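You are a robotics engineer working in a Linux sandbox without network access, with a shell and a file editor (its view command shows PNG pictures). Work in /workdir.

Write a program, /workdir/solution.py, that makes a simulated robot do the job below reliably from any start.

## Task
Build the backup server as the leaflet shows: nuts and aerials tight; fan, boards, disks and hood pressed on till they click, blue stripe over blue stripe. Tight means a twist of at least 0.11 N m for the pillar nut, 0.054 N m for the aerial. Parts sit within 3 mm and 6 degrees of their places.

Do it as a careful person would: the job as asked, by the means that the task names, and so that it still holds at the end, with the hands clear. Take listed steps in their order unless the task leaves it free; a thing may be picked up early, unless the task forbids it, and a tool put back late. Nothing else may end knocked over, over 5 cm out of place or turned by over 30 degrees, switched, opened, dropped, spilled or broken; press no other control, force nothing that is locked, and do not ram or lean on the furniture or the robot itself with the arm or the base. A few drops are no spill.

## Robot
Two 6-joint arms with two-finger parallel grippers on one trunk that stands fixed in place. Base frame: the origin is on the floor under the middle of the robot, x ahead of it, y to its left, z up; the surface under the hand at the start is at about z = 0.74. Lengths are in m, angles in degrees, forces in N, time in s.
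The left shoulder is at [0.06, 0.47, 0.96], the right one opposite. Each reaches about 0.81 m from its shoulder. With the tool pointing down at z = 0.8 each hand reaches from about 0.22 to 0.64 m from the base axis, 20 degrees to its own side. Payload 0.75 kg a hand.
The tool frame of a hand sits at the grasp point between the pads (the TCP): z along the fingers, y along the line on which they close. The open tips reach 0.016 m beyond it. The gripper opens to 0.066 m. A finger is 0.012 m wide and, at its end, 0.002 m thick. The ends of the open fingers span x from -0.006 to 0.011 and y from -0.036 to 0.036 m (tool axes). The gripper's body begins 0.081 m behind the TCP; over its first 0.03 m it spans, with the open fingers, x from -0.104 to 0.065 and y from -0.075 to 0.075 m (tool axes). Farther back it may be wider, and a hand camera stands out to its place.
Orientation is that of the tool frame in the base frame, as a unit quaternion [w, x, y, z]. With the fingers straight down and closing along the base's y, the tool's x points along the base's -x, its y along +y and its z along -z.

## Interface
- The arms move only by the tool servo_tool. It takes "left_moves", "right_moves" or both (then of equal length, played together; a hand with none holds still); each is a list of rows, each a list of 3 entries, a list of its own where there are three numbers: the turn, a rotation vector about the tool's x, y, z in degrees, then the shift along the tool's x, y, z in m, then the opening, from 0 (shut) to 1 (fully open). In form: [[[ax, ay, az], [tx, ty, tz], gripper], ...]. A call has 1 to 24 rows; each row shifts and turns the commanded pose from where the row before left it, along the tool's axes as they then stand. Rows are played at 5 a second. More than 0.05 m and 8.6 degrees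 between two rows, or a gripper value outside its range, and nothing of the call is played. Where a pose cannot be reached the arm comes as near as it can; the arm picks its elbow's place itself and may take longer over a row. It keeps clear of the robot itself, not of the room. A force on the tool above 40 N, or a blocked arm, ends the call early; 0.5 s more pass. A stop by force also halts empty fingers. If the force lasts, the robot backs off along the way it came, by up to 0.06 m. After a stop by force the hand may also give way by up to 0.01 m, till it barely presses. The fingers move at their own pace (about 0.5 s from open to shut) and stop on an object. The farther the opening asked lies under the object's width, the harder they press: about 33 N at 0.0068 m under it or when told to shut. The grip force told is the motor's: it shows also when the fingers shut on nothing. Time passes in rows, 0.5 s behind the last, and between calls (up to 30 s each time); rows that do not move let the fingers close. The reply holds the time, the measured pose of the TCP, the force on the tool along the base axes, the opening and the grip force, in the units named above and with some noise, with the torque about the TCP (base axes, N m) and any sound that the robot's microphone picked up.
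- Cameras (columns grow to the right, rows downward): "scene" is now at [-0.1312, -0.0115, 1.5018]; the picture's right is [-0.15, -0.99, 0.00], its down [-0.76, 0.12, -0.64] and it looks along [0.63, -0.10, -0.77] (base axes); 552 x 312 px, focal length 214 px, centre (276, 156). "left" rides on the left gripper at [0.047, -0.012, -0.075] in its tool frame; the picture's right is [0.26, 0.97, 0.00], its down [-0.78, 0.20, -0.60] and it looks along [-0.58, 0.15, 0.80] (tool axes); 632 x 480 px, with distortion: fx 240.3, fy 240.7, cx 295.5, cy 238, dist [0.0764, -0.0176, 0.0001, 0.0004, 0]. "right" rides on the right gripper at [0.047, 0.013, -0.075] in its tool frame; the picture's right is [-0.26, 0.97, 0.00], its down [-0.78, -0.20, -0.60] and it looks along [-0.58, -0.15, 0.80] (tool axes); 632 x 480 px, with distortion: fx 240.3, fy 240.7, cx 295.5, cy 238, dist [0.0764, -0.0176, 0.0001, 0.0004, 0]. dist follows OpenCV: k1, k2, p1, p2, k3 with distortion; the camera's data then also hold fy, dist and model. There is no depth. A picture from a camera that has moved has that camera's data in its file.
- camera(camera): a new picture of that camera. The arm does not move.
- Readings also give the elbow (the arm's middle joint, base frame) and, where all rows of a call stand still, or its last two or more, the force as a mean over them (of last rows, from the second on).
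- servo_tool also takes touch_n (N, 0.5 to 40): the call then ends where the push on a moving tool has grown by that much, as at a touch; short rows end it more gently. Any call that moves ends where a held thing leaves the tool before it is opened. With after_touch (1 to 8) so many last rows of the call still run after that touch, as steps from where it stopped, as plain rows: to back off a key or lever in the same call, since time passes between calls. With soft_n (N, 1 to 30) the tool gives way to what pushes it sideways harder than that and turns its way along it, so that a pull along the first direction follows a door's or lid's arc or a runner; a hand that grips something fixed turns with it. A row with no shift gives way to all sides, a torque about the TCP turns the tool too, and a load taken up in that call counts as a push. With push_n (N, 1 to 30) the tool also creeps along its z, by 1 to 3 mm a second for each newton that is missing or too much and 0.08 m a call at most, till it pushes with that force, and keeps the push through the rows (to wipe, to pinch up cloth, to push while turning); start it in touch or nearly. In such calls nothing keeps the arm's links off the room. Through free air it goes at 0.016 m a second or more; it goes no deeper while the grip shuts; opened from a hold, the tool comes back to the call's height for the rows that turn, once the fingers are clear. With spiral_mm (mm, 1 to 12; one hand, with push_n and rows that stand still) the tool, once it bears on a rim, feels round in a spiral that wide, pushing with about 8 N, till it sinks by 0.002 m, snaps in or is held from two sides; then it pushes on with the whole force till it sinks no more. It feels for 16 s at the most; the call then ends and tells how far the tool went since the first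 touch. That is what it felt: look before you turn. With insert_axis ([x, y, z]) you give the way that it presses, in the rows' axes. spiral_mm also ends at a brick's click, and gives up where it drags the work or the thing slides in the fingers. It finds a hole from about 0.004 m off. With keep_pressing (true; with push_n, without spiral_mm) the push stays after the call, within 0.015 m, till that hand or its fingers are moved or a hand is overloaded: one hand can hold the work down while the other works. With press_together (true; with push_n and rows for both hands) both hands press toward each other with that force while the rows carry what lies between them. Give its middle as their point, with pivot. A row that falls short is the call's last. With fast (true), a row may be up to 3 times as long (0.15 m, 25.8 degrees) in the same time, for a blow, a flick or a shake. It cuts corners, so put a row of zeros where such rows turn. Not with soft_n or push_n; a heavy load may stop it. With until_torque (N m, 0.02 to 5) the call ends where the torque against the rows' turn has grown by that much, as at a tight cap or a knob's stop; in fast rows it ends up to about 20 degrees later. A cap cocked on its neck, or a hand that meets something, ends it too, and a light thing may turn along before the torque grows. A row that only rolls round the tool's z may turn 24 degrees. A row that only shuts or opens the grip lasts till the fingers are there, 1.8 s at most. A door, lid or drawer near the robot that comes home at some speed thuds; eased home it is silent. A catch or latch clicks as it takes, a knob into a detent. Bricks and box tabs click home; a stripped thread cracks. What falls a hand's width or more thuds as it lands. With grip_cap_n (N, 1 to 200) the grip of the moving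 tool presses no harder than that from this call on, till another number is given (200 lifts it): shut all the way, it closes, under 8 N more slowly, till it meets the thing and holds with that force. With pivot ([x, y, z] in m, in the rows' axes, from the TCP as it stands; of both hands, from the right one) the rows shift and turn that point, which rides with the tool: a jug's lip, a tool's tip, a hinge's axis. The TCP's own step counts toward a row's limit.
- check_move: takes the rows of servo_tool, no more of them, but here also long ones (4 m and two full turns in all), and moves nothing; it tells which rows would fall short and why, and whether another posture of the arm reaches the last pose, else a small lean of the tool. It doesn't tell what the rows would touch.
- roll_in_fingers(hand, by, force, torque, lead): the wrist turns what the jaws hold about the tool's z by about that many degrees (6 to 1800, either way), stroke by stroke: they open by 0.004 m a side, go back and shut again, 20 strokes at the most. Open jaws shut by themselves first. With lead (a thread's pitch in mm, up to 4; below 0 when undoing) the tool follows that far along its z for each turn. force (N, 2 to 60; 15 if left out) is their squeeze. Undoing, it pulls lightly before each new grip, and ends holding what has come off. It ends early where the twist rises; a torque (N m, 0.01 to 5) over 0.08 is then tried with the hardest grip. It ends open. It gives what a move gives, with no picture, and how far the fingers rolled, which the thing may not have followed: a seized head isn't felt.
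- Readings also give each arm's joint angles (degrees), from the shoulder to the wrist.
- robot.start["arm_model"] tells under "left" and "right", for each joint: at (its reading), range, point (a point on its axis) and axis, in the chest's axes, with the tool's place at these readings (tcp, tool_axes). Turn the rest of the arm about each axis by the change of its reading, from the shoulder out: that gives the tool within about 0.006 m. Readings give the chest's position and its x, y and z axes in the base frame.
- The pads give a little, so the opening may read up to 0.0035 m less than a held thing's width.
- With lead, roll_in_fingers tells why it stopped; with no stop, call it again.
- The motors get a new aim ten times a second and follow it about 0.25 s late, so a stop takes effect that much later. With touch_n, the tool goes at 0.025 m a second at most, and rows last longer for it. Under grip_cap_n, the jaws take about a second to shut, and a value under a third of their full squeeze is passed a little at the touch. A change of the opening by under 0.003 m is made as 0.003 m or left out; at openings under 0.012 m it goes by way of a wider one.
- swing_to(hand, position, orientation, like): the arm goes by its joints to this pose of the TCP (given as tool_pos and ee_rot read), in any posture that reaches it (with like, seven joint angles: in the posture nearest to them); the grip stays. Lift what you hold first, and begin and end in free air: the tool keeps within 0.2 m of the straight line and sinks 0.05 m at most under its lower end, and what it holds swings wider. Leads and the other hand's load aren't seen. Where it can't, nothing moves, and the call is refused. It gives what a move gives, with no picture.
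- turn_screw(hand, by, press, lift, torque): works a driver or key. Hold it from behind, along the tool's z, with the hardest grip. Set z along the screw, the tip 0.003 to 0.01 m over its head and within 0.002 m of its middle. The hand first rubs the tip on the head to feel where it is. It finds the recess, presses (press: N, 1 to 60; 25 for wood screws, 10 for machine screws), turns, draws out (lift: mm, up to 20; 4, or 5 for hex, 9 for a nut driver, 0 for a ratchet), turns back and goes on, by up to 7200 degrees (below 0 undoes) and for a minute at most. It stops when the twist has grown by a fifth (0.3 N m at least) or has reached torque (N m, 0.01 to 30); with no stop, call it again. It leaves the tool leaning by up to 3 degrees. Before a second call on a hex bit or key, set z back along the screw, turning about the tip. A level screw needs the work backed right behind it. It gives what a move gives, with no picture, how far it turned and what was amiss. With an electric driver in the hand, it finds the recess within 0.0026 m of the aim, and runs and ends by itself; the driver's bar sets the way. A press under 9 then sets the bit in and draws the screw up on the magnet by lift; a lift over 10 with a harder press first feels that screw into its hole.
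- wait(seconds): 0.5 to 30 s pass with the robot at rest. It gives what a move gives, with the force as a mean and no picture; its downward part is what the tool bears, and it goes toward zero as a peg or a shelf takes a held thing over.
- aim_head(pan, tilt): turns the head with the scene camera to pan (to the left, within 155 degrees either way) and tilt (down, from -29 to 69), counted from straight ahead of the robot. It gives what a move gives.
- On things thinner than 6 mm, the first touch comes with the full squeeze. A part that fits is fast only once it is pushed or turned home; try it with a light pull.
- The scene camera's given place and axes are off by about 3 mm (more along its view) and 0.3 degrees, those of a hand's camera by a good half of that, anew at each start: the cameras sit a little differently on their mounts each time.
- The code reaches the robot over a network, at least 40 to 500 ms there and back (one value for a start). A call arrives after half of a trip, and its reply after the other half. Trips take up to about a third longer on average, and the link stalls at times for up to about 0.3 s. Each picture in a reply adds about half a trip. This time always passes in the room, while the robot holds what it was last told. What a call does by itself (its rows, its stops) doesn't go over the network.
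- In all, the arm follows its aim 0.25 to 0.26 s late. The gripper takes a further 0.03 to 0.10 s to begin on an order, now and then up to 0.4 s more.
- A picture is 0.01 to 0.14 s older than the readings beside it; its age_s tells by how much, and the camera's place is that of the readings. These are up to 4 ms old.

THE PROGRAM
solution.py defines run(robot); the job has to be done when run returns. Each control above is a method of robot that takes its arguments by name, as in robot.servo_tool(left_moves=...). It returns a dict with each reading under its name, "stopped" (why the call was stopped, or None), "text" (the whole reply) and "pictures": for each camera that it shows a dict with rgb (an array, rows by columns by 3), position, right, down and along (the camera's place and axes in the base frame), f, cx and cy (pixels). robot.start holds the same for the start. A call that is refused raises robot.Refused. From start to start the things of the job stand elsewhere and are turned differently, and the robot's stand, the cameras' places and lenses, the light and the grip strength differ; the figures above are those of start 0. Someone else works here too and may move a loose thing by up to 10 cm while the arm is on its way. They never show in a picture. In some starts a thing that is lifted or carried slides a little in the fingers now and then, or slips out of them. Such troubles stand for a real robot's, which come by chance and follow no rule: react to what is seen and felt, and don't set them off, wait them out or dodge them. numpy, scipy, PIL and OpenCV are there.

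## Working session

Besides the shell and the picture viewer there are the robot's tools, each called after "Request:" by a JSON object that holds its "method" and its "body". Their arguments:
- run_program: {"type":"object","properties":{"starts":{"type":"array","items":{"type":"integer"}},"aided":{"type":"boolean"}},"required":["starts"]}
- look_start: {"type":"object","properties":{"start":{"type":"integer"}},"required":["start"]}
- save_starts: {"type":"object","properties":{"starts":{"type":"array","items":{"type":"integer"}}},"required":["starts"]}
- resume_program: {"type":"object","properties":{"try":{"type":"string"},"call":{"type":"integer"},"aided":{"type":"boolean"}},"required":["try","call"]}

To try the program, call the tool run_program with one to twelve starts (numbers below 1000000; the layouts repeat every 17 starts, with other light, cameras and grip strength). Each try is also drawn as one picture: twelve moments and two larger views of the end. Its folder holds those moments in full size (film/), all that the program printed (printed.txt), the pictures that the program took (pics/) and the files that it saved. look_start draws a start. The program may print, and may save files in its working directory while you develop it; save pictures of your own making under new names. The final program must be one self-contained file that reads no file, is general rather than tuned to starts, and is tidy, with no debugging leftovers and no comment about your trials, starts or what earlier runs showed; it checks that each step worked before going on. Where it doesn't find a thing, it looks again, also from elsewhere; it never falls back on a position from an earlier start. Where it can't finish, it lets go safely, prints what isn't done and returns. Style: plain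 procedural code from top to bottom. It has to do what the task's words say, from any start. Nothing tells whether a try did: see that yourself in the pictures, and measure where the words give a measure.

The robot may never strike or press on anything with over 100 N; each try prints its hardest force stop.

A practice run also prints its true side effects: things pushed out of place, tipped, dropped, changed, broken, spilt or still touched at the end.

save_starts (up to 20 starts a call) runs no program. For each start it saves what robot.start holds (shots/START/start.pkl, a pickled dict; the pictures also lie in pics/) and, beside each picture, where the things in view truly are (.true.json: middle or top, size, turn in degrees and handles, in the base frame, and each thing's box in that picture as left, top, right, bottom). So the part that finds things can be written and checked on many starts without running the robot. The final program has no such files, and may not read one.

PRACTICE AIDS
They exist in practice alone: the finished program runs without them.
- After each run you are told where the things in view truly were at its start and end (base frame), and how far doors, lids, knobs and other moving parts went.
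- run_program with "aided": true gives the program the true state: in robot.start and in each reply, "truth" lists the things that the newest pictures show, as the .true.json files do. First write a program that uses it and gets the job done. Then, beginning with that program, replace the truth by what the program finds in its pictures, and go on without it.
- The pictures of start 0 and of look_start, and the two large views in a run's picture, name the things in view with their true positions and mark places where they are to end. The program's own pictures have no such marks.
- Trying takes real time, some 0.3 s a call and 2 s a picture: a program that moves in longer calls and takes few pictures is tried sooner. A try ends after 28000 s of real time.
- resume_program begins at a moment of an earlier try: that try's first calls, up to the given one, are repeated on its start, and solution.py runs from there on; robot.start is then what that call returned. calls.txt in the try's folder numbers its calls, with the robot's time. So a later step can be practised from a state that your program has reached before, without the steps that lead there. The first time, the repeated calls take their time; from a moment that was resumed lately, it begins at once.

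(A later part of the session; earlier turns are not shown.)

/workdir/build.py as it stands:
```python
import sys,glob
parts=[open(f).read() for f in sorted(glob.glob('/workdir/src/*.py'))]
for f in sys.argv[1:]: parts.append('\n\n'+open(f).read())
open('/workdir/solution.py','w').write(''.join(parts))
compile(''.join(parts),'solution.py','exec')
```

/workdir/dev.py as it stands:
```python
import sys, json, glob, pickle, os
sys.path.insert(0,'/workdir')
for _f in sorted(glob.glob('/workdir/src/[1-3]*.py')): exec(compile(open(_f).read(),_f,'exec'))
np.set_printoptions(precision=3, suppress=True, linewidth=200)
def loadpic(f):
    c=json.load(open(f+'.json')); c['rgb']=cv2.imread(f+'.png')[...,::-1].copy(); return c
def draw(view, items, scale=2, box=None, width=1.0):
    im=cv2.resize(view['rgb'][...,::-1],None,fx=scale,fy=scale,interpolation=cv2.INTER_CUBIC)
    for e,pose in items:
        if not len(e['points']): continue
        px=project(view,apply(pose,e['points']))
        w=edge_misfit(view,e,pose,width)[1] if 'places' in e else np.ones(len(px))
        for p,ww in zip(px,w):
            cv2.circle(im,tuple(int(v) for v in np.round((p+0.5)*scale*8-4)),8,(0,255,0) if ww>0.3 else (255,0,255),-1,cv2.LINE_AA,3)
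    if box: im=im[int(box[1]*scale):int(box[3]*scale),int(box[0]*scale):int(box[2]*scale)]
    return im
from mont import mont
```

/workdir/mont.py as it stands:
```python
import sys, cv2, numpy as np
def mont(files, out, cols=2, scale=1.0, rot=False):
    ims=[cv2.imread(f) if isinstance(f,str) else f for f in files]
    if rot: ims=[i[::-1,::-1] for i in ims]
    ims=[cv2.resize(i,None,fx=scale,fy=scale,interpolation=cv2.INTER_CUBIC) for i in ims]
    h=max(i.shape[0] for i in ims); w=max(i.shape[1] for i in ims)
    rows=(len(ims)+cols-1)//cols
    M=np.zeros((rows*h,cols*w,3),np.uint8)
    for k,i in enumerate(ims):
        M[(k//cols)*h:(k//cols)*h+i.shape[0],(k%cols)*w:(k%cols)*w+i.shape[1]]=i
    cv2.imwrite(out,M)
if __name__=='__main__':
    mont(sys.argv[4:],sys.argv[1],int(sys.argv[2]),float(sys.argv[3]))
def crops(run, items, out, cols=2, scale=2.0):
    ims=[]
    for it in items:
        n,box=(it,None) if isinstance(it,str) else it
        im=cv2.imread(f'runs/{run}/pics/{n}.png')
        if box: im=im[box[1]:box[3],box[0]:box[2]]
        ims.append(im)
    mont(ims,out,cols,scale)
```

```bash
cd /workdir && cat src/50_grips.py src/55_case.py src/60_handling.py
```

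```text
# ---------------------------------------------------------------- ways to hold the parts

LEANS = (0, -8, 8, -16, 16, -24, 24, -32, 32, -40, 40)


def pinch(point, axis, width, depth, leans=LEANS, cost=0.0, play=5, fits=32, tip=TIP):
    """Grips at a point of a part (mm) that close along an axis and lean about it, the tips `depth` beyond the point.

    With a lean of up to `fits` degrees, a grip also serves to fit the part.
    """
    grips = []
    for lean in leans:
        for side in SIDES:
            along = turn(axis, lean * DEG) @ (X if axis is Z else -Z)
            pads = frame(np.array([np.cross(side * axis, along), side * axis, along]).T, np.array(point) * MM)
            reach = depth - 4 * abs(np.sin(lean * DEG)) * (fits > 0)
            grips.append(dict(pads=pads, pose=pads @ frame(p=reach * MM * Z - tip), width=width * MM, lean=lean,
                              opening=min(width + 2 * play, 66) * MM, cost=cost, fits=abs(lean) <= fits and axis is not Z))
    return grips


GRIPS = {
    "processor": [grip for axis in (X, Y) for grip in pinch((0, 0, 2.5), axis, 38, 2.2, LEANS[:7])],
    "heat sink": pinch((0, 0, 14), X, 46.2, 8) + pinch((0, 0, 18), X, 46.2, 4, cost=0.3, play=3),
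    "fan": [grip for axis in (X, Y) for grip in pinch((0, 0, 7), axis, 46, 4.5)],
    "nut": (pinch((0, 0, 29), Y, 14.8, 5.5, (0,), fits=0, tip=TIP * Z)
            + pinch((0, 0, 28), Y, 14.8, 4, (-38, -44, -52, -67, -82, -97, -112, -127), fits=0)
            + pinch((0, 0, 28), Y, 14.8, 3, (-33, -44, -82, -120, -131), cost=0.3, play=11, fits=0)
            + pinch((0, 0, 28), Y, 14.8, 3, (-60, -82, -104), cost=0.3, play=2.5, fits=0)
            + pinch((0, 0, 14), Y, 9, 3, (-67, -82, -97), cost=0.3, play=4, fits=0)
            + pinch((0, 0, 12), Y, 9, 1, (-37, -52, -112, -127), cost=0.6, play=8, fits=0)
            + pinch((0, 0, 17), Z, 33.6, 2.5, (0,), cost=0.5, play=4, fits=0)
            + pinch((0, 0, 17), Z, 33.6, 0.5, (-45, -25, 25, 45), cost=0.8, fits=0)),
    "wireless card": pinch((0, 0, 25), Y, 4, 9, play=4),
    "memory": pinch((0, 0, 24), X, 4, 9, play=3.5),
    "disk": pinch((0, 0, 60), X, 10, 10, play=4),
    "hood": [grip for x in (0, -20, 20) for grip in pinch((x, 0, 96), Y, 14, 8, LEANS + (-48, 48), abs(x) / 50, fits=48)],
    "aerial": (pinch((0, 0, 68), Y, 9.3, 8, (0,), fits=0, tip=TIP * Z) + pinch((0, 0, 55), Y, 10, 8, (-20, -30, -40, -50), cost=0.3, fits=50)
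               + pinch((0, 0, 55), Y, 10, 2.5, (-45, -68, -92, -115), fits=0)),
    "case": (pinch((45, 0, 21.5), X, 15.8, 7, play=4) + pinch((13, 0, 16.5), X, 9.56, 3, cost=0.3)
             + pinch((77, 0, 23.5), X, 15.8, 6, cost=0.7, play=3.5) + pinch((-79, 0, 16.5), X, 9.56, 3, cost=1.5, play=3.5)
             + [grip for y in (-68.6, 68.6) for grip in pinch((0, y, 17.5), Y, 2, 4, cost=1.5, play=4)]
             + pinch((0, 0, 104.7), Y, 14, 8)),
}
WEIGHTS = {"hood": 2.0, "heat sink": 0.5, "disk": 0.8}
# How far over its seat a part has to be held before it goes down (mm).
HEADROOM = {"hood": 50, "disk": 22}


def spins(count):
    return spin(Z, np.arange(count) * 2 * np.pi / count)


def stances(name):
    """The poses that a part may be taken to have when it is gripped, and what each costs.

    A rod looks the same when it is spun, and a lying one swings into line between the closing pads.
    """
    pose = pose_of(name)
    if kind_of(name) not in RODS or holder_of(name):
        return pose[None], np.zeros(1)
    if abs(pose[2, 2]) > 0.9:
        return pose @ spins(24), np.zeros(24)
    pose = pose @ spin(Z, np.arctan2(pose[2, 1], pose[2, 0]) + np.pi)
    head = shift(*apply(pose, 0.65 * shape_of(name)["high"] * Z))
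    roll, skew = np.array([(roll, skew) for roll in (0, -11, 11, -22, 22) for skew in (0, -12, 12, -24, 24, -36, 36)]).T
    return head @ spin(Z, skew * DEG) @ inverse(head) @ pose @ spin(Z, roll * DEG), np.abs(roll) / 40 + np.abs(skew) / 40


def picking_costs(name):
    """The stances of a part where it is now, and the cost of each grip on each."""
    poses, extra = stances(name)
    if holder_of(name):
        return poses, np.array([[[0 if held_by(hand) == name and ARMS[hand]["grip"] is grip else np.inf
                                  for grip in GRIPS[kind_of(name)]] for hand in HANDS]])
    costs = grip_costs(name, poses) + extra[:, None, None]
    for i, grip in enumerate(GRIPS[kind_of(name)] if kind_of(name) in RODS else ()):
        fingers = np.einsum("sij,bj->sbi", inverse(pose_of(name)) @ poses @ grip["pose"], hand_points(grip["opening"]))
        costs[shape_gaps(shape_of(name), fingers[..., :3], 1).min(1) < 2 * MM, :, i] = np.inf
    return poses, costs


def hand_points(width):
    return hand_balls(width) * (1, 1, 1, 0) + (0, 0, 0, 1)


def seat_of(name):
    """Where a part belongs; where what takes it is not in place yet, where it will belong."""
    base, seat = SEATS[name]
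    return (pose_of(base) if base == "case" or in_place(base) else seat_of(base)) @ seat


def seat_turns(name):
    """The turns about its own axis with which a part fits its seat."""
    return spins({"heat sink": 2, "fan": 4, "nut": 24, "aerial": 24}.get(kind_of(name), 1))


def ease(hand, tools):
    """What it costs a hand to work at these poses: more when it leans or is near a limit, and endless beyond."""
    room = joint_room(readings_for(hand, tools))
    give = norm(within_reach(hand, tools)[..., :3, 2] - tools[..., :3, 2]) / DEG
    return np.where(room > 0, 0.9 * (1 - tools[..., 2, 2] ** 2) + 0.4 * np.maximum(1 - room / (12 * DEG), 0) ** 2 + 0.4 * give, np.inf)


def grip_costs(name, poses, wanted=True, headroom=10):
    """The cost of each grip of each hand on a part at each of these poses; endless where it is not to be had."""
    grips = GRIPS[kind_of(name)]
    tools = poses[:, None] @ np.array([grip["pose"] for grip in grips])
    costs = np.stack([np.maximum(ease(hand, tools), ease(hand, above(tools, headroom * MM))) for hand in HANDS], 1)
    costs += [grip["cost"] for grip in grips] + np.where(wanted, 0, np.inf)
    for i, grip in enumerate(grips):
        balls = hand_balls(grip["opening"])
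        live = np.flatnonzero(np.isfinite(costs[:, :, i]).any(1))
        lowest = (tools[live, i, 2, :3] @ balls[:, :3].T - balls[:, 3]).min(1, initial=1) + tools[live, i, 2, 3]
        costs[live[lowest < TABLE_Z - 1.5 * MM], :, i] = np.inf
        live = live[lowest >= TABLE_Z - 1.5 * MM]
        gaps = clearance(tools[live, i], balls, [name], table=False, enough=4 * MM)
        costs[live, :, i] += np.where(gaps > -1 * MM, 0.5 * (1 - gaps / (4 * MM)) ** 2, np.inf)[:, None]
    return costs


def fitting_costs(name):
    kind = kind_of(name)
    return grip_costs(name, seat_of(name) @ seat_turns(name), [grip["fits"] for grip in GRIPS[kind]], HEADROOM.get(kind, 10))


# ---------------------------------------------------------------- planning a part's way to its seat

def room_map(but, overhang=0.0):
    """For each cell of the table, how far it is from the edges and from all things but these."""
    taken = np.any([covered(name, 0) for name in THINGS if name in NODES and not any(rides_on(name, b) for b in but)], axis=0)
    return np.minimum(SESSION["bare"] + overhang * (SESSION["bare"] > 0),
                      cv2.distanceTransform((~taken).astype(np.uint8), cv2.DIST_L2, 5) * CELL - CELL / 2)


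def footprint_room(name, poses, room):
    """The least value of a map of the table under a thing, at each of these poses."""
    shape = shape_of(name)
    steps = [np.linspace(low, high, 2 + int((high - low) / 0.022)) for low, high in zip(shape["low"], shape["high"])]
    steps[2] = steps[2][:1] if poses[..., 2, 2].min() > 0.99 else steps[2]
    least = np.full(poses.shape[:-2], np.inf)
    for point in np.stack(np.meshgrid(*steps), -1).reshape(-1, 3):
        cell = np.clip(np.round((poses[..., :2, :3] @ point + poses[..., :2, 3] - CELLS[0, 0]) / CELL), 0, np.array(room.shape) - 1)
        least = np.minimum(least, room[cell[..., 0].astype(int), cell[..., 1].astype(int)])
    return least


def resting_places(name, room):
    """Free places for a part, as poses by spot and by turn, and what each costs."""
    rests = [np.eye(4)] + ([LYING["nut"]] if kind_of(name) == "nut" else [])
    spots = CELLS[::4, ::4][room[::4, ::4] > 0.012]
    spots = spots[np.argsort(-np.minimum(footprint_room(name, frame(p=np.c_[spots, 0 * spots[:, 0]])[:, None] @ spins(8), room).max(1), 0.05)
                             + 0.1 * np.abs(spots[:, 1]))]
    chosen = []
    for spot in spots:
        if all(norm(spot - taken) > 0.02 + 0.1 * abs(spot[1]) for taken in chosen) and len(chosen) < 70:
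            chosen.append(spot)
    poses = np.array([shift(*spot, TABLE_Z) @ spins(24) @ rest for spot in chosen for rest in rests])
    gaps = footprint_room(name, poses, room)
    return poses, np.where(gaps > 0.008, 1 + 0.5 * np.maximum(1 - gaps / 0.03, 0) ** 2, np.inf)


def next_hop(name, fitting, room=None):
    """The first hop of the best way to the seat: the part's stance, the hand, the grip and where to leave it.

    That last is None where this grip serves to fit the part. With `room` given, the part is left within it in any case.
    """
    grips, fitting = GRIPS[kind_of(name)], fitting.min(0)
    starts, now = picking_costs(name)
    direct = togo = fitting + (0 if room is None else np.inf)
    if (now + togo).min() > 1.3 and kind_of(name) not in EDGE_ON:
        poses, tolls = resting_places(name, room_map([name]) if room is None else room)
        tolls += norm(poses[..., :2, 3] - pose_of(name)[:2, 3])
        spins_freely = (kind_of(name) in RODS) & (poses[:, :, 2, 2] > 0.9)
        wanted = np.isfinite(tolls).reshape(-1, 1, 1) & ([grip["cost"] == 0 or grip["fits"] for grip in grips] | np.isfinite(now).any((0, 1)))
        costs = grip_costs(name, poses.reshape(-1, 4, 4), wanted).reshape(*tolls.shape, *fitting.shape)
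        togo = fitting
        for _ in range(4):
            onward = np.minimum((costs + togo).min((2, 3)), np.inf if room is None else 9)
            onward = np.where(spins_freely, onward.min(1, keepdims=True), onward)
            via = (costs + (onward + tolls)[..., None, None]).reshape(-1, *fitting.shape)
            togo = np.minimum(fitting, via.min(0))
        togo = np.minimum(direct, via.min(0))
    if not np.isfinite((now + togo).min()):
        raise OutOfReach("no grip leads the " + name + " to its seat")
    stance, hand, grip = np.unravel_index((now + togo).argmin(), now.shape)
    target = None if togo[hand, grip] == direct[hand, grip] else poses.reshape(-1, 4, 4)[via[:, hand, grip].argmin()]
    return starts[stance], HANDS[hand], grips[grip], target


# ---------------------------------------------------------------- planning where the case is worked on

# What it costs to change the grip on a part by setting it down, and to slide the case once more.
HOP_TOLLS = {"aerial": 2.5, "hood": 30, "wireless card": 30, "memory": 30, "disk": 30}
SLIDE_TOLL = 0.8


def in_case(name):
    """A part's seat in the case's frame."""
    return np.eye(4) if name == "case" else in_case(SEATS[name][0]) @ SEATS[name][1]


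def reach_costs(poses, hand, tools):
    """For each pose of the case, how hard it is for a hand to reach the best of these poses over it."""
    wrists = [poses[:, :3, :3] @ apply(tool, -HAND_LENGTH * Z) + poses[:, :3, 3] for tool in tools]
    spare = 0.588 - norm(np.array(wrists) - SHOULDERS[hand]).min(0)
    return np.where(spare > -0.017, 0.5 * np.maximum(1 - spare / 0.025, 0) ** 2 + np.maximum(-spare, 0) / 0.002, 30)


def work_costs(poses, names):
    """For each pose of the case, how hard it is to fit these parts there, going by the arms' reach."""
    total = np.zeros(len(poses))
    for name in names:
        kind = kind_of(name)
        grips, seats = GRIPS[kind], above(in_case(name), HEADROOM.get(kind, 10) * MM) @ seat_turns(name)[::2 if kind in RODS else 1]
        now, toll = picking_costs(name)[1].min(0), HOP_TOLLS.get(kind, 1.2)
        now = np.minimum(now, np.minimum(toll + now.min(1, keepdims=True), toll + 1.3))
        total += np.min([now[h, i:i + 2].min() + 2 * np.sin(grips[i]["lean"] * DEG) ** 2 + reach_costs(poses, hand, seats @ grips[i]["pose"])
                         for i in range(0, len(grips), 2) if grips[i]["fits"] for h, hand in enumerate(HANDS)], axis=0)
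        if kind == "aerial":
            total += np.min([reach_costs(poses, hand, seats[:1] @ grips[0]["pose"]) for hand in HANDS], axis=0)
    return total


def movable_parts():
    """The small parts that lie loose on the table and are not hard to pick up."""
    return [name for name in SEATS if name not in LARGE and NODES[name]["parent"] is None and picking_costs(name)[1].min() < 1.5]


def plan_case_path(names, stay_toll=-SLIDE_TOLL):
    """The poses through which to slide the case to the best place for fitting these parts."""
    start, first, loose = pose_of("case"), (36, 28, 0), movable_parts()
    grid = np.stack(np.meshgrid(start[0, 3] + np.arange(-36, 17) * 0.008, start[1, 3] + np.arange(-28, 29) * 0.008,
                                heading(start) + np.arange(72) * 5 * DEG, indexing="ij"), -1)
    poses = frame(turn(Z, grid[..., 2]), np.concatenate([grid[..., :2], np.full_like(grid[..., 2:], TABLE_Z)], -1))
    gaps = footprint_room("case", poses, room_map(["case"] + loose + list(HANDS), 0.012))
    tolls = np.where(gaps >= np.clip(gaps[first], 0.001, 0.006), 0.03 + 0.2 * np.maximum(1 - gaps / 0.016, 0) ** 2, np.inf)
    tolls[[0, -1]] = tolls[:, [0, -1]] = np.inf
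    in_way, free = np.zeros(tolls.shape), np.isfinite(tolls)
    for name in loose:
        in_way[free] += footprint_room("case", poses[free], np.where(covered(name, 0.016), 0.0, 1.0)) == 0
    tolls += 0.02 * in_way
    spent, before = np.full(tolls.shape, np.inf), None
    spent[first] = 0
    moves = [(axis, way) for axis in range(3) for way in SIDES]
    while not np.array_equal(spent, before):
        before = spent
        for axis, way in moves:
            spent = np.minimum(spent, np.roll(spent, way, axis) + tolls * (1.5 if axis == 2 else 1))
    open_nodes = np.argwhere(np.isfinite(spent))
    index = tuple(open_nodes.T)
    scores = spent[index] + 0.7 * in_way[index] + 10 * np.minimum(tolls[index], 0.25) + work_costs(poses[index], names)
    scores += np.where(spent[index] == 0, stay_toll, max(stay_toll, 0) * (spent[index] < 0.1))
    path = [open_nodes[scores.argmin()]]
    while spent[tuple(path[0])] > 0:
        around = [(path[0] + way * np.eye(3, dtype=int)[axis]) % spent.shape for axis, way in moves]
        path.insert(0, min(around, key=lambda node: spent[tuple(node)]))
    path = grid[tuple(np.array(path).T)]
    path[:, 2] = np.unwrap(path[:, 2])
    for _ in range(6):
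        path[1:-1] = (path[:-2] + 2 * path[1:-1] + path[2:]) / 4
    return np.array([flat(*node) for node in path])


def room_beside(path):
    """For each cell of the table, how far it is from the way of the case."""
    swept = np.any([covered("case", 0, pose) for pose in path], axis=0)
    return cv2.distanceTransform((~swept).astype(np.uint8), cv2.DIST_L2, 5) * CELL


def fitting_costs_at(case, name):
    """The costs of fitting a part once the case stands at this pose."""
    here, NODES["case"]["pose"] = NODES["case"]["pose"], case
    costs = fitting_costs(name)
    NODES["case"]["pose"] = here
    return costs


def case_grip_costs(path):
    """The cost of each grip of each hand on the case along this path; endless where a fitted part is in the way."""
    grips, closed = GRIPS["case"], in_place("hood")
    free = [(grip["pads"][2, 3] > 0.1) == closed
            and clearance(pose_of("case") @ grip["pose"], hand_balls(grip["opening"]), table=False) > -1.5 * MM for grip in grips]
    costs = grip_costs("case", path, free) + [np.sin(grip["lean"] * DEG) ** 2 for grip in grips]
    return costs + np.array([[np.inf if held_by(hand) else 0] for hand in HANDS])


# ---------------------------------------------------------------- taking and leaving

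# The case is drawn with most of its weight taken off the table. The waist is soft, so its aim goes ahead.
DRAWING_HEIGHT, WAIST_LEAD = 5 * MM, 4 * DEG


def reach_for(hand, pose, pivot=np.zeros(3)):
    joints = readings_for(hand, pose, pivot)
    if joint_room(joints) < -4 * DEG:
        raise OutOfReach("a place is beyond the " + hand + " hand's reach")
    return joints


def holding(hand, pose):
    """The joint readings at which the held part has this pose."""
    in_hand = NODES[held_by(hand)]["pose"]
    return reach_for(hand, pose @ inverse(in_hand), in_hand[:3, 3])


def close_on(hand, name, grip):
    """Shuts the fingers, and breaks off if what they meet is not as wide as this grip should be."""
    set_width(hand, 0)
    if not max(0.2 * grip["width"], grip["width"] - 4.5 * MM) < ARMS[hand]["width"] < grip["width"] + 2.5 * MM:
        set_width(hand, max(grip["opening"], ARMS[hand]["width"] + 6 * MM))
        grip["cost"] += 0.3
        SESSION["misses"].append((name, pose_of(name)[:3, 3]))
        lose(name)


def roomy_opening(name, tool, grip):
    """The opening that keeps the fingers farthest from both the thing and its neighbours."""
    if name == "case" or abs(tool[2, 1]) > 0.05:
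        return grip["opening"]
    widths = np.minimum(grip["opening"] + np.arange(0, 11, 2) * MM, FULL_WIDTH)
    return max(widths, key=lambda width: min(clearance(above(tool, 2 * MM), hand_balls(width), [name], table=False), (width - grip["width"]) / 2))


def height_to_clear(name, tool, width):
    """How far the hand must be over its grip to be clear of everything, should it stray sideways."""
    heights = np.arange(15, 46, 3) * MM
    strays = frame(p=heights[:, None, None] * Z + 6 * MM * circle(6))
    clear = clearance(strays @ tool, hand_balls(width), table=False).min(1) > 5 * MM
    return heights[clear.argmax() if clear.any() else -1]


def pick(hand, name, stance, grip):
    """Closes the hand on a thing."""
    offset = inverse(pose_of(name)) @ stance
    tool = offset @ grip["pose"]
    opening = roomy_opening(name, pose_of(name) @ tool, grip)
    height = height_to_clear(name, pose_of(name) @ tool, opening)
    park(other(hand))
    set_width(hand, opening)
    travel(hand, raised(hand, reach_for(hand, pose_of(name) @ tool), height + 0.025))
    loosen(root_of(name), creep(0.5, 0.3))
    look_round(look(hand, name), root_of(name))
    move(hand, [raised(hand, reach_for(hand, pose_of(name) @ tool), height)], 8 * MM)
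    look(hand, name)
    goal = reach_for(hand, pose_of(name) @ tool)
    settle(hand, raised(hand, goal, height), 2.5 * MM)
    move(hand, [goal], 6 * MM, free=False)
    if norm(jacobian(hand, goal)[:3] @ (goal - ARMS[hand]["joints"])) > 7 * MM:
        raise Trouble("the fingers do not get round the " + name)
    settle(hand, goal, 0.9 * MM if kind_of(name) in RODS else 1.3 * MM)
    close_on(hand, name, grip)
    SESSION["origins"][name] = dict(NODES[name])
    reframe(name, offset)
    attach(name, hand)
    loosen(name, spread_about(grip["pads"], (0.7, 1.5, 0.7), (2, 0.8 if stance[2, 2] > 0.99 else 2, 2)))
    insist(hand, name, inverse(grip["pose"]), spread_about(grip["pads"], (30, 0.15, 30), (0.5, 60, 0.5)))
    ARMS[hand].update(grip=grip, load=WEIGHTS.get(kind_of(name), 0.0))
    SESSION["dim"].discard(name)


def on_table(name, shifts):
    """Takes in that a thing stands flat on the table."""
    pose = pose_of(name)
    insist(None, name, flat(pose[0, 3], pose[1, 3], heading(pose)), spread((300, 300, shifts), (0.1, 0.1, 300)))


def let_go(hand, parent):
    """Opens the hand and leaves the part with this parent."""
    relax(hand)
    attach(held_by(hand), parent)
    ARMS[hand]["load"] = 0.0
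    set_width(hand, ARMS[hand]["grip"]["opening"])


def put(hand, target):
    """Sets the held part down on the table."""
    name = held_by(hand)
    travel(hand, raised(hand, holding(hand, target), 0.03))
    look_round(look(hand))
    goal = holding(hand, above(target, 4 * MM))
    move(hand, [goal], 6 * MM)
    settle(hand, goal, 1.5 * MM)
    glide(hand, holding(hand, above(target, -2 * MM)), 6)
    let_go(hand, None)
    loosen(name, spread(1.5, 3))
    if target[2, 2] > 0.99:
        on_table(name, 0.3)
    rise(hand, 0.04)
    look(hand, name)


def square_up(hand):
    """Presses the lower edge of the held card on the table. That sets it level and tells how far it has slid."""
    name = held_by(hand)
    poses, tolls = (v.reshape(-1, *v.shape[2:]) for v in resting_places(name, room_map([name])))
    costs = grip_costs(name, poses, [grip is ARMS[hand]["grip"] for grip in GRIPS[kind_of(name)]])[:, HANDS.index(hand)].min(1)
    target = poses[(costs + tolls + norm(poses[:, :2, 3] - pose_of(name)[:2, 3])).argmin()]
    travel(hand, raised(hand, holding(hand, target), 0.025))
    for height in np.arange(15, -6, -5) * MM:
        if pose_of(name)[2, 3] - TABLE_Z < height + 8 * MM or height > 14 * MM:
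            glide(hand, holding(hand, above(target, height)), 3)
    for force in (12, 20, 2):
        glide(hand, holding(hand, above(target, pose_of(name)[2, 3] - TABLE_Z)), 2, force)
    loosen(name, spread((0.1, 0.1, 10), 0.1))
    insist(None, name, above(pose_of(name), TABLE_Z - pose_of(name)[2, 3]), spread((300, 300, 0.3), 300))


def release_case(hand):
    """Lets the case down where it is."""
    pose = pose_of("case")
    ARMS[hand]["load"] = 0.0
    glide(hand, readings_for(hand, flat(pose[0, 3], pose[1, 3], heading(pose)) @ ARMS[hand]["grip"]["pose"]), 6)
    let_go(hand, None)
    loosen("case", spread(3.0, 2.5))
    on_table("case", 0.2)
    rise(hand, 0.05)
    look(hand, "case")


def draw_case(path):
    """Draws the case along these poses, as far as one hold allows. Gives the rest of the path."""
    gain = np.arange(len(path))[:, None, None] - 8 * np.maximum.accumulate(case_grip_costs(path), 0)
    if not np.isfinite(gain[1:].max()):
        raise Trouble("the case is out of reach")
    last, h, g = np.unravel_index(gain[1:].argmax(), gain[1:].shape)
    hand, grip, ahead = HANDS[h], GRIPS["case"][g], np.zeros(6)
    pick(hand, "case", pose_of("case"), grip)
    ARMS[hand]["load"] = 5.0 if abs(grip["pads"][:2, 3]).max() < 0.05 else 3.0
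    for step in list(range(3, last - 1, 5)) + [last + 1] * 2:
        goal = readings_for(hand, above(path[step], DRAWING_HEIGHT) @ grip["pose"])
        glide(hand, goal + ahead, 8)
        loosen("case", spread_about(grip["pads"], 1.5, 2.5))
        look(hand, "case")
        ahead[0] = np.clip(ahead[0] + 0.7 * (goal - ARMS[hand]["joints"])[0], -WAIST_LEAD, WAIST_LEAD)
        if norm(path[step][:3, 3] - pose_of("case")[:3, 3]) > 0.05:
            grip["cost"] += 0.3
            release_case(hand)
            return None
    release_case(hand)
    return path[last + 1:]
```

```bash
cd /workdir && cat src/65_ways.py src/70_fitting.py src/80_job.py
```

```text
# ---------------------------------------------------------------- bringing things to where they are needed

def hop(name, fitting, room=None):
    """Takes a part and, unless that grip serves to fit it, sets it down where a better one is to be had."""
    stance, hand, grip, target = next_hop(name, fitting, room)
    if held_by(hand) != name:
        pick(hand, name, stance, grip)
        rise(hand, 0.03)
        look(hand)
    if target is not None:
        put(hand, target)


def set_down(name):
    hop(name, fitting_costs(name), room_map([name]))


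def askew(hand):
    """True if the held part needs a new grip: it has slid between the pads, or the fingertips would touch down before it."""
    name, grip = held_by(hand), ARMS[hand]["grip"]
    off = to_twist(inverse(grip["pads"]) @ grip["pose"] @ NODES[name]["pose"] @ grip["pads"])
    shifts, turns = (2.5 * MM, 4 * DEG) if kind_of(name) in RODS else (6 * MM, 10 * DEG)
    loose = name in ("heat sink", "fan") and abs(off[2]) > shifts
    deep = name == "processor" and apply(between(name, hand), FINGER_BALLS[:, :3])[:, 2].min() < -1.1 * MM
    return name != "hood" and (abs(off[0]) > shifts or abs(off[4]) > turns or loose or deep)


def fetch(name):
    """Takes a part in a grip that serves to fit it. Gives the hand."""
    for hand in HANDS:
        if held_by(hand) not in (None, name):
            set_down(held_by(hand))
    for _ in range(7):
        hop(name, fitting_costs(name))
        hand = holder_of(name)
        if hand and askew(hand):
            set_down(name)
        elif hand:
            return hand
    raise Trouble("the " + name + " does not come to hand")


def clear_way(path):
    """Moves the parts that lie in the way of the case."""
    beside, now = room_beside(path), room_beside(path[:1])
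    held = [name for name in map(held_by, HANDS) if name and name != "hood" and kind_of(name) not in EDGE_ON]
    for name in held + sorted(movable_parts(), key=lambda name: kind_of(name) in RODS):
        gap, start = (footprint_room(name, pose_of(name), room) for room in (beside, now))
        if name in held or gap < min(0.012, start - 0.002):
            hop(name, fitting_costs_at(path[-1], name), np.minimum(beside - 0.008, room_map([name])))


def bring_case(names, stay_toll=-SLIDE_TOLL):
    """Draws the case to where these parts can be fitted."""
    for _ in range(5):
        path = plan_case_path(names, stay_toll)
        if len(path) > 1:
            clear_way(path)
        while path is not None and len(path) > 1:
            path = draw_case(path)
        if path is not None:
            return
        stay_toll = -SLIDE_TOLL
    raise Trouble("the case does not come along")


# ---------------------------------------------------------------- fitting a held part

# How far over its seat a part first meets what guides it (mm), the parts that click home, and the twists that are tight.
ENTRIES = {"processor": 3.5, "heat sink": 11, "nut": 6.8, "fan": 3.6, "wireless card": 7.1, "memory": 7.1, "disk": 17.1,
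           "hood": 12.6, "aerial": 6.8}
# How far over its seat a part may still be when it rests on its catch (mm).
CATCHES = {"disk": 2.8, "hood": 5}
CLICKING = ("fan", "wireless card", "memory", "disk", "hood")
TIGHT = {"nut": 0.11, "aerial": 0.054}
STROKE = 155 * DEG


def choose_seat(hand, name):
    """Of the turns with which the held part fits its seat, the easiest for this hand, in the frame of what takes it."""
    base, seat = SEATS[name]
    seats = seat @ seat_turns(name)
    costs = grip_costs(name, pose_of(base) @ seats, [grip is ARMS[hand]["grip"] for grip in GRIPS[kind_of(name)]])
    costs = costs[:, HANDS.index(hand)].min(1)
    if kind_of(name) in RODS:
        costs += 0.3 * readings_for(hand, pose_of(base) @ seats @ ARMS[hand]["grip"]["pose"])[:, 5]
    return seats[costs.argmin()]


def off_seat(name, seat):
    """The twist from a part's seat to the part."""
    return to_twist(inverse(seat) @ between(SEATS[name][0], name))


def over(hand, seat, height):
    """The joint readings at which the held part is this high over its seat."""
    return holding(hand, pose_of(SEATS[held_by(hand)][0]) @ seat @ shift(z=height))


def side_view(hand):
    """The joint readings at which the other hand's camera best sees the held part from the side, or None."""
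    name, watcher = held_by(hand), other(hand)
    points = apply(pose_of(name), balls_of(name)[:, :3])
    points = points[points[:, 2] < points[:, 2].min() + 0.035]
    eyes = np.array([frame(p=points.mean(0)) @ bearing @ spin(Y, dip * DEG) @ shift(z=-distance) @ twirl @ spin(X, -20 * DEG)
                     for bearing in spins(18) for dip in (118, 130) for distance in (0.2, 0.25, 0.3) for twirl in spins(8)])
    tools = eyes @ inverse(MOUNTS[watcher])
    joints, balls = readings_for(watcher, tools), hand_balls(FULL_WIDTH)
    holder = apply(pose_of(hand), hand_balls(ARMS[hand]["width"])[:, :3])
    aside = (tools[:, 1, 3] - pose_of(hand)[1, 3]) * np.sign(SHOULDERS[watcher][1])
    best, most = None, 0
    for i in np.flatnonzero((joint_room(joints) > 6 * DEG) & (aside > 0.05) & (tools[:, 2, 2] < -0.25)):
        gap = norm(apply(tools[i], balls[::3, None, :3]) - holder[::3]).min()
        if gap > 0.06 and clearance(tools[i], balls, [watcher]) > 0.02:
            eye = inverse(eyes[i])
            seen = apply(eye, points)
            bodies = [(shape, eye @ pose) for shape, pose in bodies_before(watcher, name)]
            clear = (cast(seen / seen[:, 2:], bodies, eye[:3, 2])[0] > seen[:, 2]).mean()
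            worth = clear * (0.4 + abs(eyes[i, :3, 2] @ pose_of(hand)[:3, 1])) * (2 - tools[i, 2, 2]) / norm(seen.mean(0))
            best, most = (joints[i], worth) if worth > most else (best, most)
    return best


def watch(hand):
    """Learns from the other hand's camera how the held part stands to its seat."""
    name, watcher, joints = held_by(hand), other(hand), side_view(hand)
    if joints is not None:
        set_width(watcher, FULL_WIDTH)
        travel(watcher, joints)
        notice(look(watcher, SEATS[name][0]), name, slip(hand, 1.5, 2))
        park(watcher)


def line_up(hand, seat, height):
    """Holds the part this high over its seat, going by pictures that show both. The hood hides its seat from its own hand."""
    name = held_by(hand)
    bases = [] if name == "hood" else [SEATS[name][0]]
    travel(hand, raised(hand, over(hand, seat, height), 0.03))
    loosen("case", creep(0.5, 0.3))
    look(hand, *bases)
    if name == "hood":
        watch(hand)
    move(hand, [over(hand, seat, height + 3 * MM)], 6 * MM, free=kind_of(name) not in EDGE_ON)
    look(hand, *bases)
    settle(hand, over(hand, seat, height), 1.0 * MM)


def push_down(hand, seat, height, force, rows=3):
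    """Brings the held part to this height over its seat, pushing straight down with this force. Gives where it got to."""
    glide(hand, over(hand, seat, min(height, off_seat(held_by(hand), seat)[2] - 1 * MM)), rows, force)
    return off_seat(held_by(hand), seat)


def tipped(name, seat):
    """True if a card has gone aside as it does when one corner is caught and it turns between the pads."""
    return kind_of(name) in EDGE_ON and norm(off_seat(name, seat)[:2]) > 4 * MM


def follow_down(hand, seat):
    """Lets a part that has found its guide slide down it. True if it comes near its seat."""
    name = held_by(hand)
    near, height = CATCHES.get(kind_of(name), 3.8) * MM, off_seat(name, seat)[2]
    for force in (3, 3, 3, 5, 8):
        if height > near - 1 * MM and not clicked():
            before, height = height, push_down(hand, seat, max(height - 5 * MM, 0), force)[2]
            if not clicked() and (height > max(before - 1.5 * MM, near + 2.5 * MM) or tipped(name, seat)):
                return False
    return height < near or clicked()


def stud_height(hand, seat):
    """Sets the held rod on its stud, well off the middle. Gives how high over its seat that is."""
    entry = ENTRIES[kind_of(held_by(hand))] * MM
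    top = max(entry, push_down(hand, seat @ shift(y=3.7 * MM), entry - 1.5 * MM, 2, 5)[2])
    glide(hand, over(hand, seat, top + 2.5 * MM), 4)
    return top


def trial_shift(hand, attempt):
    """How far from its seat a part is tried next: a card to and fro along its slot, anything else in a spiral."""
    if kind_of(held_by(hand)) in EDGE_ON:
        return np.cross(ARMS[hand]["grip"]["pads"][:3, 1], Z) * (-1) ** attempt * (1.5 + 0.2 * attempt) * MM
    return turn(Z, 2.4 * attempt) @ X * (0.5 + 0.25 * attempt) * MM


def enter(hand, seat):
    """Touches the part down lightly, each time a little elsewhere, till it goes in. Gives the seat as it was felt."""
    name = held_by(hand)
    kind, entry, correction = kind_of(name), ENTRIES[kind_of(name)] * MM, np.zeros(6)
    SESSION["heard"], is_rod = "", kind in RODS
    for first in range(0, 12, 3):
        line_up(hand, seat, entry + (5 if is_rod else 3) * MM)
        top = stud_height(hand, seat) if is_rod else entry
        for attempt in range(first, first + 3):
            aim = seat @ shift(*trial_shift(hand, attempt) * (attempt > first))
            off = push_down(hand, aim @ from_twist(correction), top - 3.5 * MM, 2 * (entry < 10 * MM), 5) + correction
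            felt = aim @ shift(*off[:2])
            if is_rod and off[2] < top - 2 * MM and norm(off_seat(name, seat)[:2]) < 4 * MM:
                return felt
            if not is_rod and off[2] < top - 1.3 * MM and follow_down(hand, felt):
                return felt
            correction -= 0.4 * np.clip(off, -3 * MM, 3 * MM) * (1, 1, 0, 0, 0, 0)
            top, turned = max(top, off[2]) if is_rod else top, tipped(name, felt) or off_seat(name, felt)[2] < top - 7 * MM
            glide(hand, over(hand, seat, max(top, off[2]) + 2.5 * MM), 4)
            if turned:
                break
        if kind in EDGE_ON:
            square_up(hand)
    raise Trouble("the " + name + " does not go in")


def clicked():
    return "snap" in SESSION["heard"] or "click" in SESSION["heard"]


def stands_proud(name, seat):
    """True if a part lies beside its seat or has a corner up."""
    points = balls_of(name)[:, :3]
    gaps = apply(inverse(seat) @ between(SEATS[name][0], name), points) - points
    return gaps[:, 2].max() > 1.2 * MM or norm(gaps[:, :2]).max() > 3.5 * MM


def press_home(hand, seat, felt):
    """Pushes the held part home and lets it go."""
    name = held_by(hand)
    base, clicks = SEATS[name][0], kind_of(name) in CLICKING
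    for force in (9, 14, 19, 24, 29, 33) if clicks else (5,):
        if not clicked() and not tipped(name, felt):
            push_down(hand, felt, 0, force)
    if not (clicked() if clicks else off_seat(name, felt)[2] < 2.5 * MM):
        if kind_of(name) in EDGE_ON:
            square_up(hand)
        raise Trouble("the " + name + " does not go home")
    let_go(hand, base)
    note(name, base, seat, spread(0.3, 0.3))
    rise(hand, 0.03)
    view = look(hand, base)
    if not clicks and notice(view, name, spread(1.5, 2)) and stands_proud(name, seat):
        attach(name, None)
        raise Trouble("the " + name + " is off its seat")
    note(name, base, seat, spread(0.3, 0.3))


def twist_on(hand):
    """The torque against a roll to the right, as the motors tell it."""
    return -ARMS[hand]["torque"] @ pose_of(hand)[:3, 2]


def lasting_twist(hand, idle, least):
    """Rolls on in small steps while the twist beyond `idle` stays over `least`. Gives the twists that it read."""
    twists = [twist_on(hand)]
    while len(twists) < 10 and np.mean(twists) - idle > least:
        roll(hand, ARMS[hand]["aim"][5] + 2.5 * DEG)
        twists.append(twist_on(hand))
    return twists


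def take_again(hand, name):
    """Opens the hand, turns it back and closes it on a rod that stands on its stud. Gives the wrist's own friction."""
    grip = ARMS[hand]["grip"]
    roll(hand, -STROKE, grip["opening"])
    friction = -twist_on(hand)
    loosen(root_of(name), creep(1, 1))
    look(hand, SEATS[name][0])
    goals = readings_for(hand, pose_of(name) @ spins(72) @ grip["pose"] @ shift(-0.7 * MM))
    settle(hand, goals[np.abs(goals[:, 5] + STROKE).argmin()], 1.0 * MM)
    close_on(hand, name, grip)
    return friction


def screw_home(hand):
    """Turns a rod down its thread, stroke by stroke, till the pads slip on it with a twist that is tight."""
    name = held_by(hand)
    (base, seat), tight, idle = SEATS[name], TIGHT[kind_of(name)], [0.05] * 3
    relax(hand)
    note(name, base, seat @ shift(z=1.5 * MM), spread(0.1, 0.1))
    for _ in range(16):
        idle.append(take_again(hand, name))
        for end in np.linspace(-STROKE, STROKE - 20 * DEG, 5)[1:]:
            roll(hand, end)
            twists = lasting_twist(hand, np.mean(idle), 0.5 * tight + 0.01)
            if len(twists) == 10:
                break
            idle += twists
        if len(twists) == 10 and np.mean(twists[1:]) - np.mean(idle) > tight:
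            relax(hand)
            set_width(hand, ARMS[hand]["grip"]["opening"])
            note(name, base, seat, spread(0.1, 0.1))
            rise(hand, 0.04)
            return
    raise Trouble("the " + name + " does not get tight")


def take_in_place(name):
    """Grips a part that is on its seat but not yet fast; a rod is gripped along its axis. Gives the hand."""
    poses, grips = stances(name)[0], GRIPS[kind_of(name)]
    costs = grip_costs(name, poses, [grip["fits"] and not (kind_of(name) in RODS and grip["lean"]) for grip in grips])
    if not np.isfinite(costs.min()):
        raise OutOfReach("the " + name + " is out of reach")
    stance, h, g = np.unravel_index(costs.argmin(), costs.shape)
    pick(HANDS[h], name, poses[stance], grips[g])
    return HANDS[h]


def start_thread(hand, seat):
    """Gives a rod on its stud the first turns. A leaning hand cannot turn it, and leaves it there."""
    name = held_by(hand)
    if push_down(hand, seat, ENTRIES[kind_of(name)] * MM / 2, 0)[2] > (ENTRIES[kind_of(name)] - 0.5) * MM:
        raise Trouble("the " + name + " does not stay on its stud")
    if not ARMS[hand]["grip"]["lean"]:
        roll(hand, STROKE)
        return
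    let_go(hand, SEATS[name][0])
    note(name, SEATS[name][0], SEATS[name][1] @ shift(z=2 * MM), spread(0.3, 0.3))
    rise(hand, 0.05)


def fit(name):
    """Brings a part to its seat and makes it fast there."""
    if not in_place(name):
        hand = fetch(name)
        seat = choose_seat(hand, name)
        felt = enter(hand, seat)
        if kind_of(name) in RODS:
            start_thread(hand, felt)
    if in_place(name):
        SESSION["heard"], seat = "", between(SEATS[name][0], name)
        felt = seat
        hand = take_in_place(name)
    if kind_of(name) in RODS:
        screw_home(hand)
    else:
        press_home(hand, seat, felt)


# ---------------------------------------------------------------- the job

def step_back():
    """After a step has gone wrong: frees the hands of what is fixed and lifts them clear."""
    for hand in HANDS:
        if held_by(hand) == "case":
            release_case(hand)
        if not held_by(hand) and ARMS[hand]["opening"] == 0:
            set_width(hand, ARMS[hand]["width"] + 0.01)
        if clearance(pose_of(hand), moving_balls(hand), [hand]) < 0.015:
            rise(hand, 0.04)


def build_in(name):
    """Fits one part, trying anew when something goes wrong. True if it is home."""
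    names, stuck = list(SEATS)[list(SEATS).index(name):], False
    for attempt in range(10):
        try:
            if attempt:
                step_back()
            find_strays()
            if attempt and holder_of(name) and kind_of(name) not in EDGE_ON + LARGE:
                ARMS[holder_of(name)]["grip"]["cost"] += 0.3
                set_down(name)
            if stuck:
                bring_case([name] + names, 3)
            elif not in_place(name) and not holder_of(name):
                if name == "processor" or work_costs(pose_of("case")[None], [name])[0] > 2.5:
                    bring_case(names)
            fit(name)
            return True
        except (Trouble, SESSION["robot"].Refused) as trouble:
            print("Setback with the " + name + ":", trouble)
            stuck = isinstance(trouble, OutOfReach) and not stuck
    return False


def lower_and_open(hand):
    """Lets go of a part where it is, as low as it will go."""
    for _ in range(30):
        if clearance(pose_of(hand), moving_balls(hand), [hand]) > 6 * MM:
            glide(hand, raised(hand, ARMS[hand]["joints"], -8 * MM), 2)
    let_go(hand, None)
    rise(hand, 0.05)


def withdraw():
    """Leaves the hands empty and clear of the work."""
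    for hand in HANDS:
        for step in (step_back, lambda: held_by(hand) and set_down(held_by(hand)),
                     lambda: held_by(hand) and lower_and_open(hand), lambda: park(hand)):
            try:
                step()
            except (Trouble, SESSION["robot"].Refused) as trouble:
                print("Setback in withdrawing:", trouble)


def run(robot):
    wake_arms(robot)
    undone = list(SEATS)
    try:
        first_survey()
        while undone and build_in(undone[0]):
            del undone[0]
    except (Trouble, robot.Refused) as trouble:
        print("Cannot begin:", trouble)
    withdraw()
    print("Not done: " + ", ".join(undone) if undone else "The server is built.")
```

```bash
cd /workdir && cat exp/dev.py exp/fitlog.py lg.sh; cat t8.py; time python3 mock.py 5 2>&1 | tail -20
```

```text
# ---- development harness (not part of the final program)
import pickle, time, os
_LOG=[None]; _N=[0]; _TRUTH={}
KIND={'server case':'case','server hood':'hood','slotted holder':'card holder','peg holder':'peg holder','cooling fan':'fan','pillar nut':'nut','heat sink':'heat sink','processor':'processor','aerial':'aerial','hard disk':'disk','memory module':'memory','wireless card':'wireless card'}
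np.set_printoptions(precision=2,suppress=True,linewidth=200)
def log(*a):
    if _LOG[0] is None: _LOG[0]=open('log.txt','a')
    _LOG[0].write(' '.join(map(str,('[%d]'%_N[0],)+a))+'\n'); _LOG[0].flush()
def say(*a): log(*a); print(*a)
def tw(T): t=to_twist(T); return np.round(np.r_[t[:3]/MM,t[3:]/DEG],1)
class Spy:
    def __init__(s,r): s.r=r; s.start=r.start; s.Refused=r.Refused
    def __getattr__(s,k):
        def f(**kw):
            _N[0]+=1; rep=getattr(s.r,k)(**kw)
            if rep.get('truth') is not None and rep.get('pictures'): _TRUTH['now']=rep['truth']
            lines=[l for l in rep.get('text','').replace('. ','.\n').split('\n') if any(w in l.lower() for w in ('click','snap','thud','crack','sound','heard','left the','slid','slip'))]
            if rep.get('stopped') or lines: log('   <%s>'%k,rep.get('stopped'),lines)
            return rep
        return f
def save(tag):
    pickle.dump((NODES,DOUBT,ARMS,{k:v for k,v in SESSION.items() if k!='robot'},_N[0]),open('ck_%s.pkl'%tag.replace(' ','_'),'wb')); log('CHECKPOINT',tag,'call',_N[0])
def load(robot,path):
    n,d,a,s,c=pickle.load(open(path,'rb')); NODES.update(n); DOUBT[:]=d; ARMS.update(a)
    for h in HANDS:
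        ARMS[h].setdefault('drift',np.zeros(6))
        if held_by(h): ARMS[h]['grip']=next(g for g in GRIPS[kind_of(held_by(h))] if np.allclose(g['pose'],ARMS[h]['grip']['pose']))
    pass; SESSION.update(dict(astray=set(),dim=set(),origins={},misses=[]),**s); SESSION.update(robot=Spy(robot),heard=""); _N[0]=c
def truth(name):
    ts=[t for t in _TRUTH.get('now',[]) if KIND.get(t['name'])==kind_of(name)]
    if not ts or name not in NODES: return None
    c=apply(pose_of(name),(shape_of(name)['low']+shape_of(name)['high'])/2); t=min(ts,key=lambda t:norm(t['centre']-c))
    return 'true %s yaw %s tilt %s est-true %s'%(t['centre'],t['yaw'],t['tilt'],np.round((c-t['centre'])/MM,0))
_notice=notice; _take_view=take_view; _fit_thing=fit_thing; _LAST={}
def fit_thing(view,name,*a,**k):
    _LAST['fit']=f=_fit_thing(view,name,*a,**k); return f
def notice(view,name,*a,**k):
    r=_notice(view,name,*a,**k); f=_LAST['fit']
    if view.get('call')==_N[0] and not SESSION.get('quiet'):
        log('   see',name,r,f and 'share %.2f n %d surprise %.1f %s'%(f['share'],len(f['edges']['points']),f['surprise'],np.round(np.r_[f['twist'][:3]/MM,f['twist'][3:]/DEG],1)))
        if f:
            im=view.setdefault('drawn',cv2.resize(view['rgb'][...,::-1],None,fx=2,fy=2,interpolation=cv2.INTER_CUBIC)); e=f['edges']
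            for p,w in zip(project(view,apply(f['pose'],e['points'])),edge_misfit(view,e,f['pose'],1.0)[1]):
                cv2.circle(im,tuple(int(v) for v in np.round((p+0.5)*16-4)),8,(0,255,0) if w>0.3 else (255,0,255),-1,cv2.LINE_AA,3)
            cv2.imwrite('see_%04d.jpg'%_N[0],im)
    return r
def take_view(hand):
    v=_take_view(hand); v['call']=_N[0]; return v
def state(h): a=ARMS[h]; return 'F %s T %s w %.1f sq %.0f'%(a['force'],a['torque'],a['width']/MM,a['squeeze'])
def _wrap(fname,after=None):
    f=globals()[fname]
    def g(*a,**k):
        d=lambda x: x if isinstance(x,str) else ('lean %s w %.0f at %s'%(x['lean'],x['width']/MM,np.round(x['pads'][:3,3]/MM)) if isinstance(x,dict) else (np.round(np.r_[x[:3,3]/MM,heading(x)/DEG,np.arccos(np.clip(x[2,2],-1,1))/DEG]).astype(int) if getattr(x,'shape',0)==(4,4) else (x if np.isscalar(x) else '.')))
        log(fname,*[d(x) for x in a]); t=time.time(); r=f(*a,**k)
        if after: log('  ',fname,'done %.0fs'%(time.time()-t),after(*a))
        return r
    globals()[fname]=g
_wrap('pick',lambda h,n,*a:(state(h),tw(NODES[n]['pose']@ARMS[h]['grip']['pose'])))
_wrap('put',lambda h,*a:state(h)); _wrap('let_go',lambda h,*a:state(h)); _wrap('plan_case_path',lambda *a:''); _wrap('next_hop',lambda *a:'')
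def rel(n,seat): t=off_seat(n,seat); return np.round(np.r_[t[:3]/MM,t[3:]/DEG],1)
def inhand(h): return tw(NODES[held_by(h)]['pose']@ARMS[h]['grip']['pose']) if held_by(h) else None
_roll=roll
def roll(h,angle,*a):
    r=_roll(h,angle,*a); log('     roll %.0f twist %.2f w %.1f'%(angle/DEG,twist_on(h),ARMS[h]['width']/MM)); return r
_push=push_down
def push_down(h,seat,height,force,*a):
    r=_push(h,seat,height,force,*a); n=held_by(h); log('     push to %.1f %dN ->'%(height/MM,force),rel(n,SEATS[n][1])[:3],np.round(r[3:]/DEG,1),state(h)); return r
_watch=watch
def watch(h):
    n=held_by(h); a=rel(n,SEATS[n][1]); _watch(h); log('   WATCH',n,a,'->',rel(n,SEATS[n][1]))
_wrap('square_up',lambda h:inhand(h)); _wrap('start_thread',lambda h,s:state(h)); _wrap('take_again',lambda h,n,*a:(state(h),np.round(between(h,n)[:3,3]/MM,1),truth(n)))
_wrap('line_up',lambda h,*a:inhand(h)); [_wrap(k,lambda n,v:n in NODES and (NODES[n]['parent'],np.round(pose_of(n)[:3,3]/MM),np.round(pose_of(n)[2,2],2),truth(n))) for k in ('find_small','find_large')]; _wrap('lose');  _wrap('set_down'); _wrap('step_back')
_wrap('draw_case',lambda p:(tw(inverse(pose_of('case'))@p[-1]),truth('case')))
_look=look
def look(h,*n):
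    v=_look(h,*n); k=held_by(h)
    if k=='case': T=pose_of(k); log('     carrying',np.round(np.r_[T[:3,3]/MM,heading(T)/DEG,T[2,:2]/DEG],1),inhand(h),'load %.1f'%ARMS[h]['load'],state(h),truth(k))
    elif k: log('     held',k,inhand(h),truth(k))
    return v
_move=move; MOVES=[]
def move(h,stops,pace=0.03,free=True):
    import inspect
    q0=ARMS[h]['joints'].copy(); sl=ARMS[h]['slack'].copy(); _move(h,stops,pace,free); a=ARMS[h]
    e=jacobian(h,stops[-1])[:3]@(a['joints']-stops[-1])
    with open('moves.pkl','ab') as f: pickle.dump(dict(n=_N[0],hand=h,start=([q0]+stops)[-2],q0=q0,goal=stops[-1],aim=a['aim'].copy(),got=a['joints'].copy(),slack=sl,load=a['load'],wrench=on_part(h,stops[-1],a['load']*Z),held=held_by(h),free=free,pace=pace,by=inspect.stack()[1].function),f)
_build_in=build_in
def build_in(n):
    t=time.time(); c=_N[0]; r=_build_in(n); log('BUILT',n,r,'calls',_N[0]-c,'real %.0f'%(time.time()-t),truth(n)); save('done '+n); return r
_print=print
_SET=[0]; MAXSET=[8]
def print(*a):
    log('PRINT',*a); _print('[%d]'%_N[0],*a)
    if str(a[0]).startswith('Setback'):
        _SET[0]+=1; save('setback%d'%_SET[0])
        if _SET[0]>=MAXSET[0]: raise RuntimeError('too many setbacks')
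def say(*a): print(*a)
_wake=wake_arms
def wake_arms(r): _wake(Spy(r))
_survey=first_survey
def first_survey(): _survey(); save('survey')
_run=run
def run(r):
    try: _run(r)
    except RuntimeError as e: _print('ABORT',e)
_close=close_on
def close_on(h,n,g):
    try: _close(h,n,g)
    except Trouble: log('   MISSED',n,'wanted %.1f'%(g['width']/MM),_W[0]); raise
_W=[None]; _sw=set_width
def set_width(h,w):
    _sw(h,w)
    if w==0: _W[0]=state(h)
#!/bin/bash
# lg.sh RUN from to [all]
f=$(ls -d runs/$1*)/log.txt
if [ -z "$4" ]; then
awk -F'[][]' -v a=$2 -v b=$3 '$2>=a && $2<=b' $f | grep -v "see .* True share 0.[5-9].*surprise [0-2]" | grep -v "let_go\|next_hop\|plan_case_path \.\|step_back\|  roll " | sed 's/  */ /g; s/array(//g' | cut -c1-150
else awk -F'[][]' -v a=$2 -v b=$3 '$2>=a && $2<=b' $f | sed 's/  */ /g; s/array(//g' | cut -c1-150; fi
from t5 import *
import full,time
def views_of(run,a,b):
    C=[int(l.split()[0].strip(':.')) for l in open(glob.glob('runs/'+run+'*')[0]+'/calls.txt') if 'camera' in l]
    return [view_at(run,c) for c in C if a<=c<=b]
if __name__=='__main__':
  for run,ck,name,a,b in (('048_start57','setback1','processor',118,134),('048_start59','setback1','aerial 1',640,657),('048_start58','setback1','processor',89,105)):
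    state(run,ck); SESSION.update(origins={n:None for n in SESSION['taken']},misses=[])
    if name=='processor': SESSION['origins'][name]=dict(parent='peg holder',pose=shift(0.05,0.03)@STORES[name][1]); NODES.pop(name,0)
    V=views_of(run,a,b); B=beliefs(); t=time.time()
    print(run,len(haunts(name)),find_small(name,V),NODES[name]['parent'],pose_of(name)[:3,3]/MM,pose_of(name)[:3,2],[round(support(v,name),2) for v in best_first(V,name)],time.time()-t)
5 fan:l0 v case:r32@45 ->0.58,-0.02,-69 case:r40@13 ->0.57,0.01,-23 case:l-16@-79 ->0.42,0.05,5 proc:r16 heat:l-8 nut :r-67 v nut :r0 nut :r-44 v nut :l0 fan:l0 wire:l0 memo:l0 memo:l0 disk:l-8 disk:l-8 hood:r-32 aeri:r-20 aeri:l0 aeri:r-50 aeri:l0 OK | calls 742 rows 4177 est 1429s cpu 38
real	0m38.044s
user	0m56.202s
sys	0m0.529s
```

```bash
cd /workdir && python3 build.py exp/dev.py exp/fitlog.py
```

```text
(no output)
```

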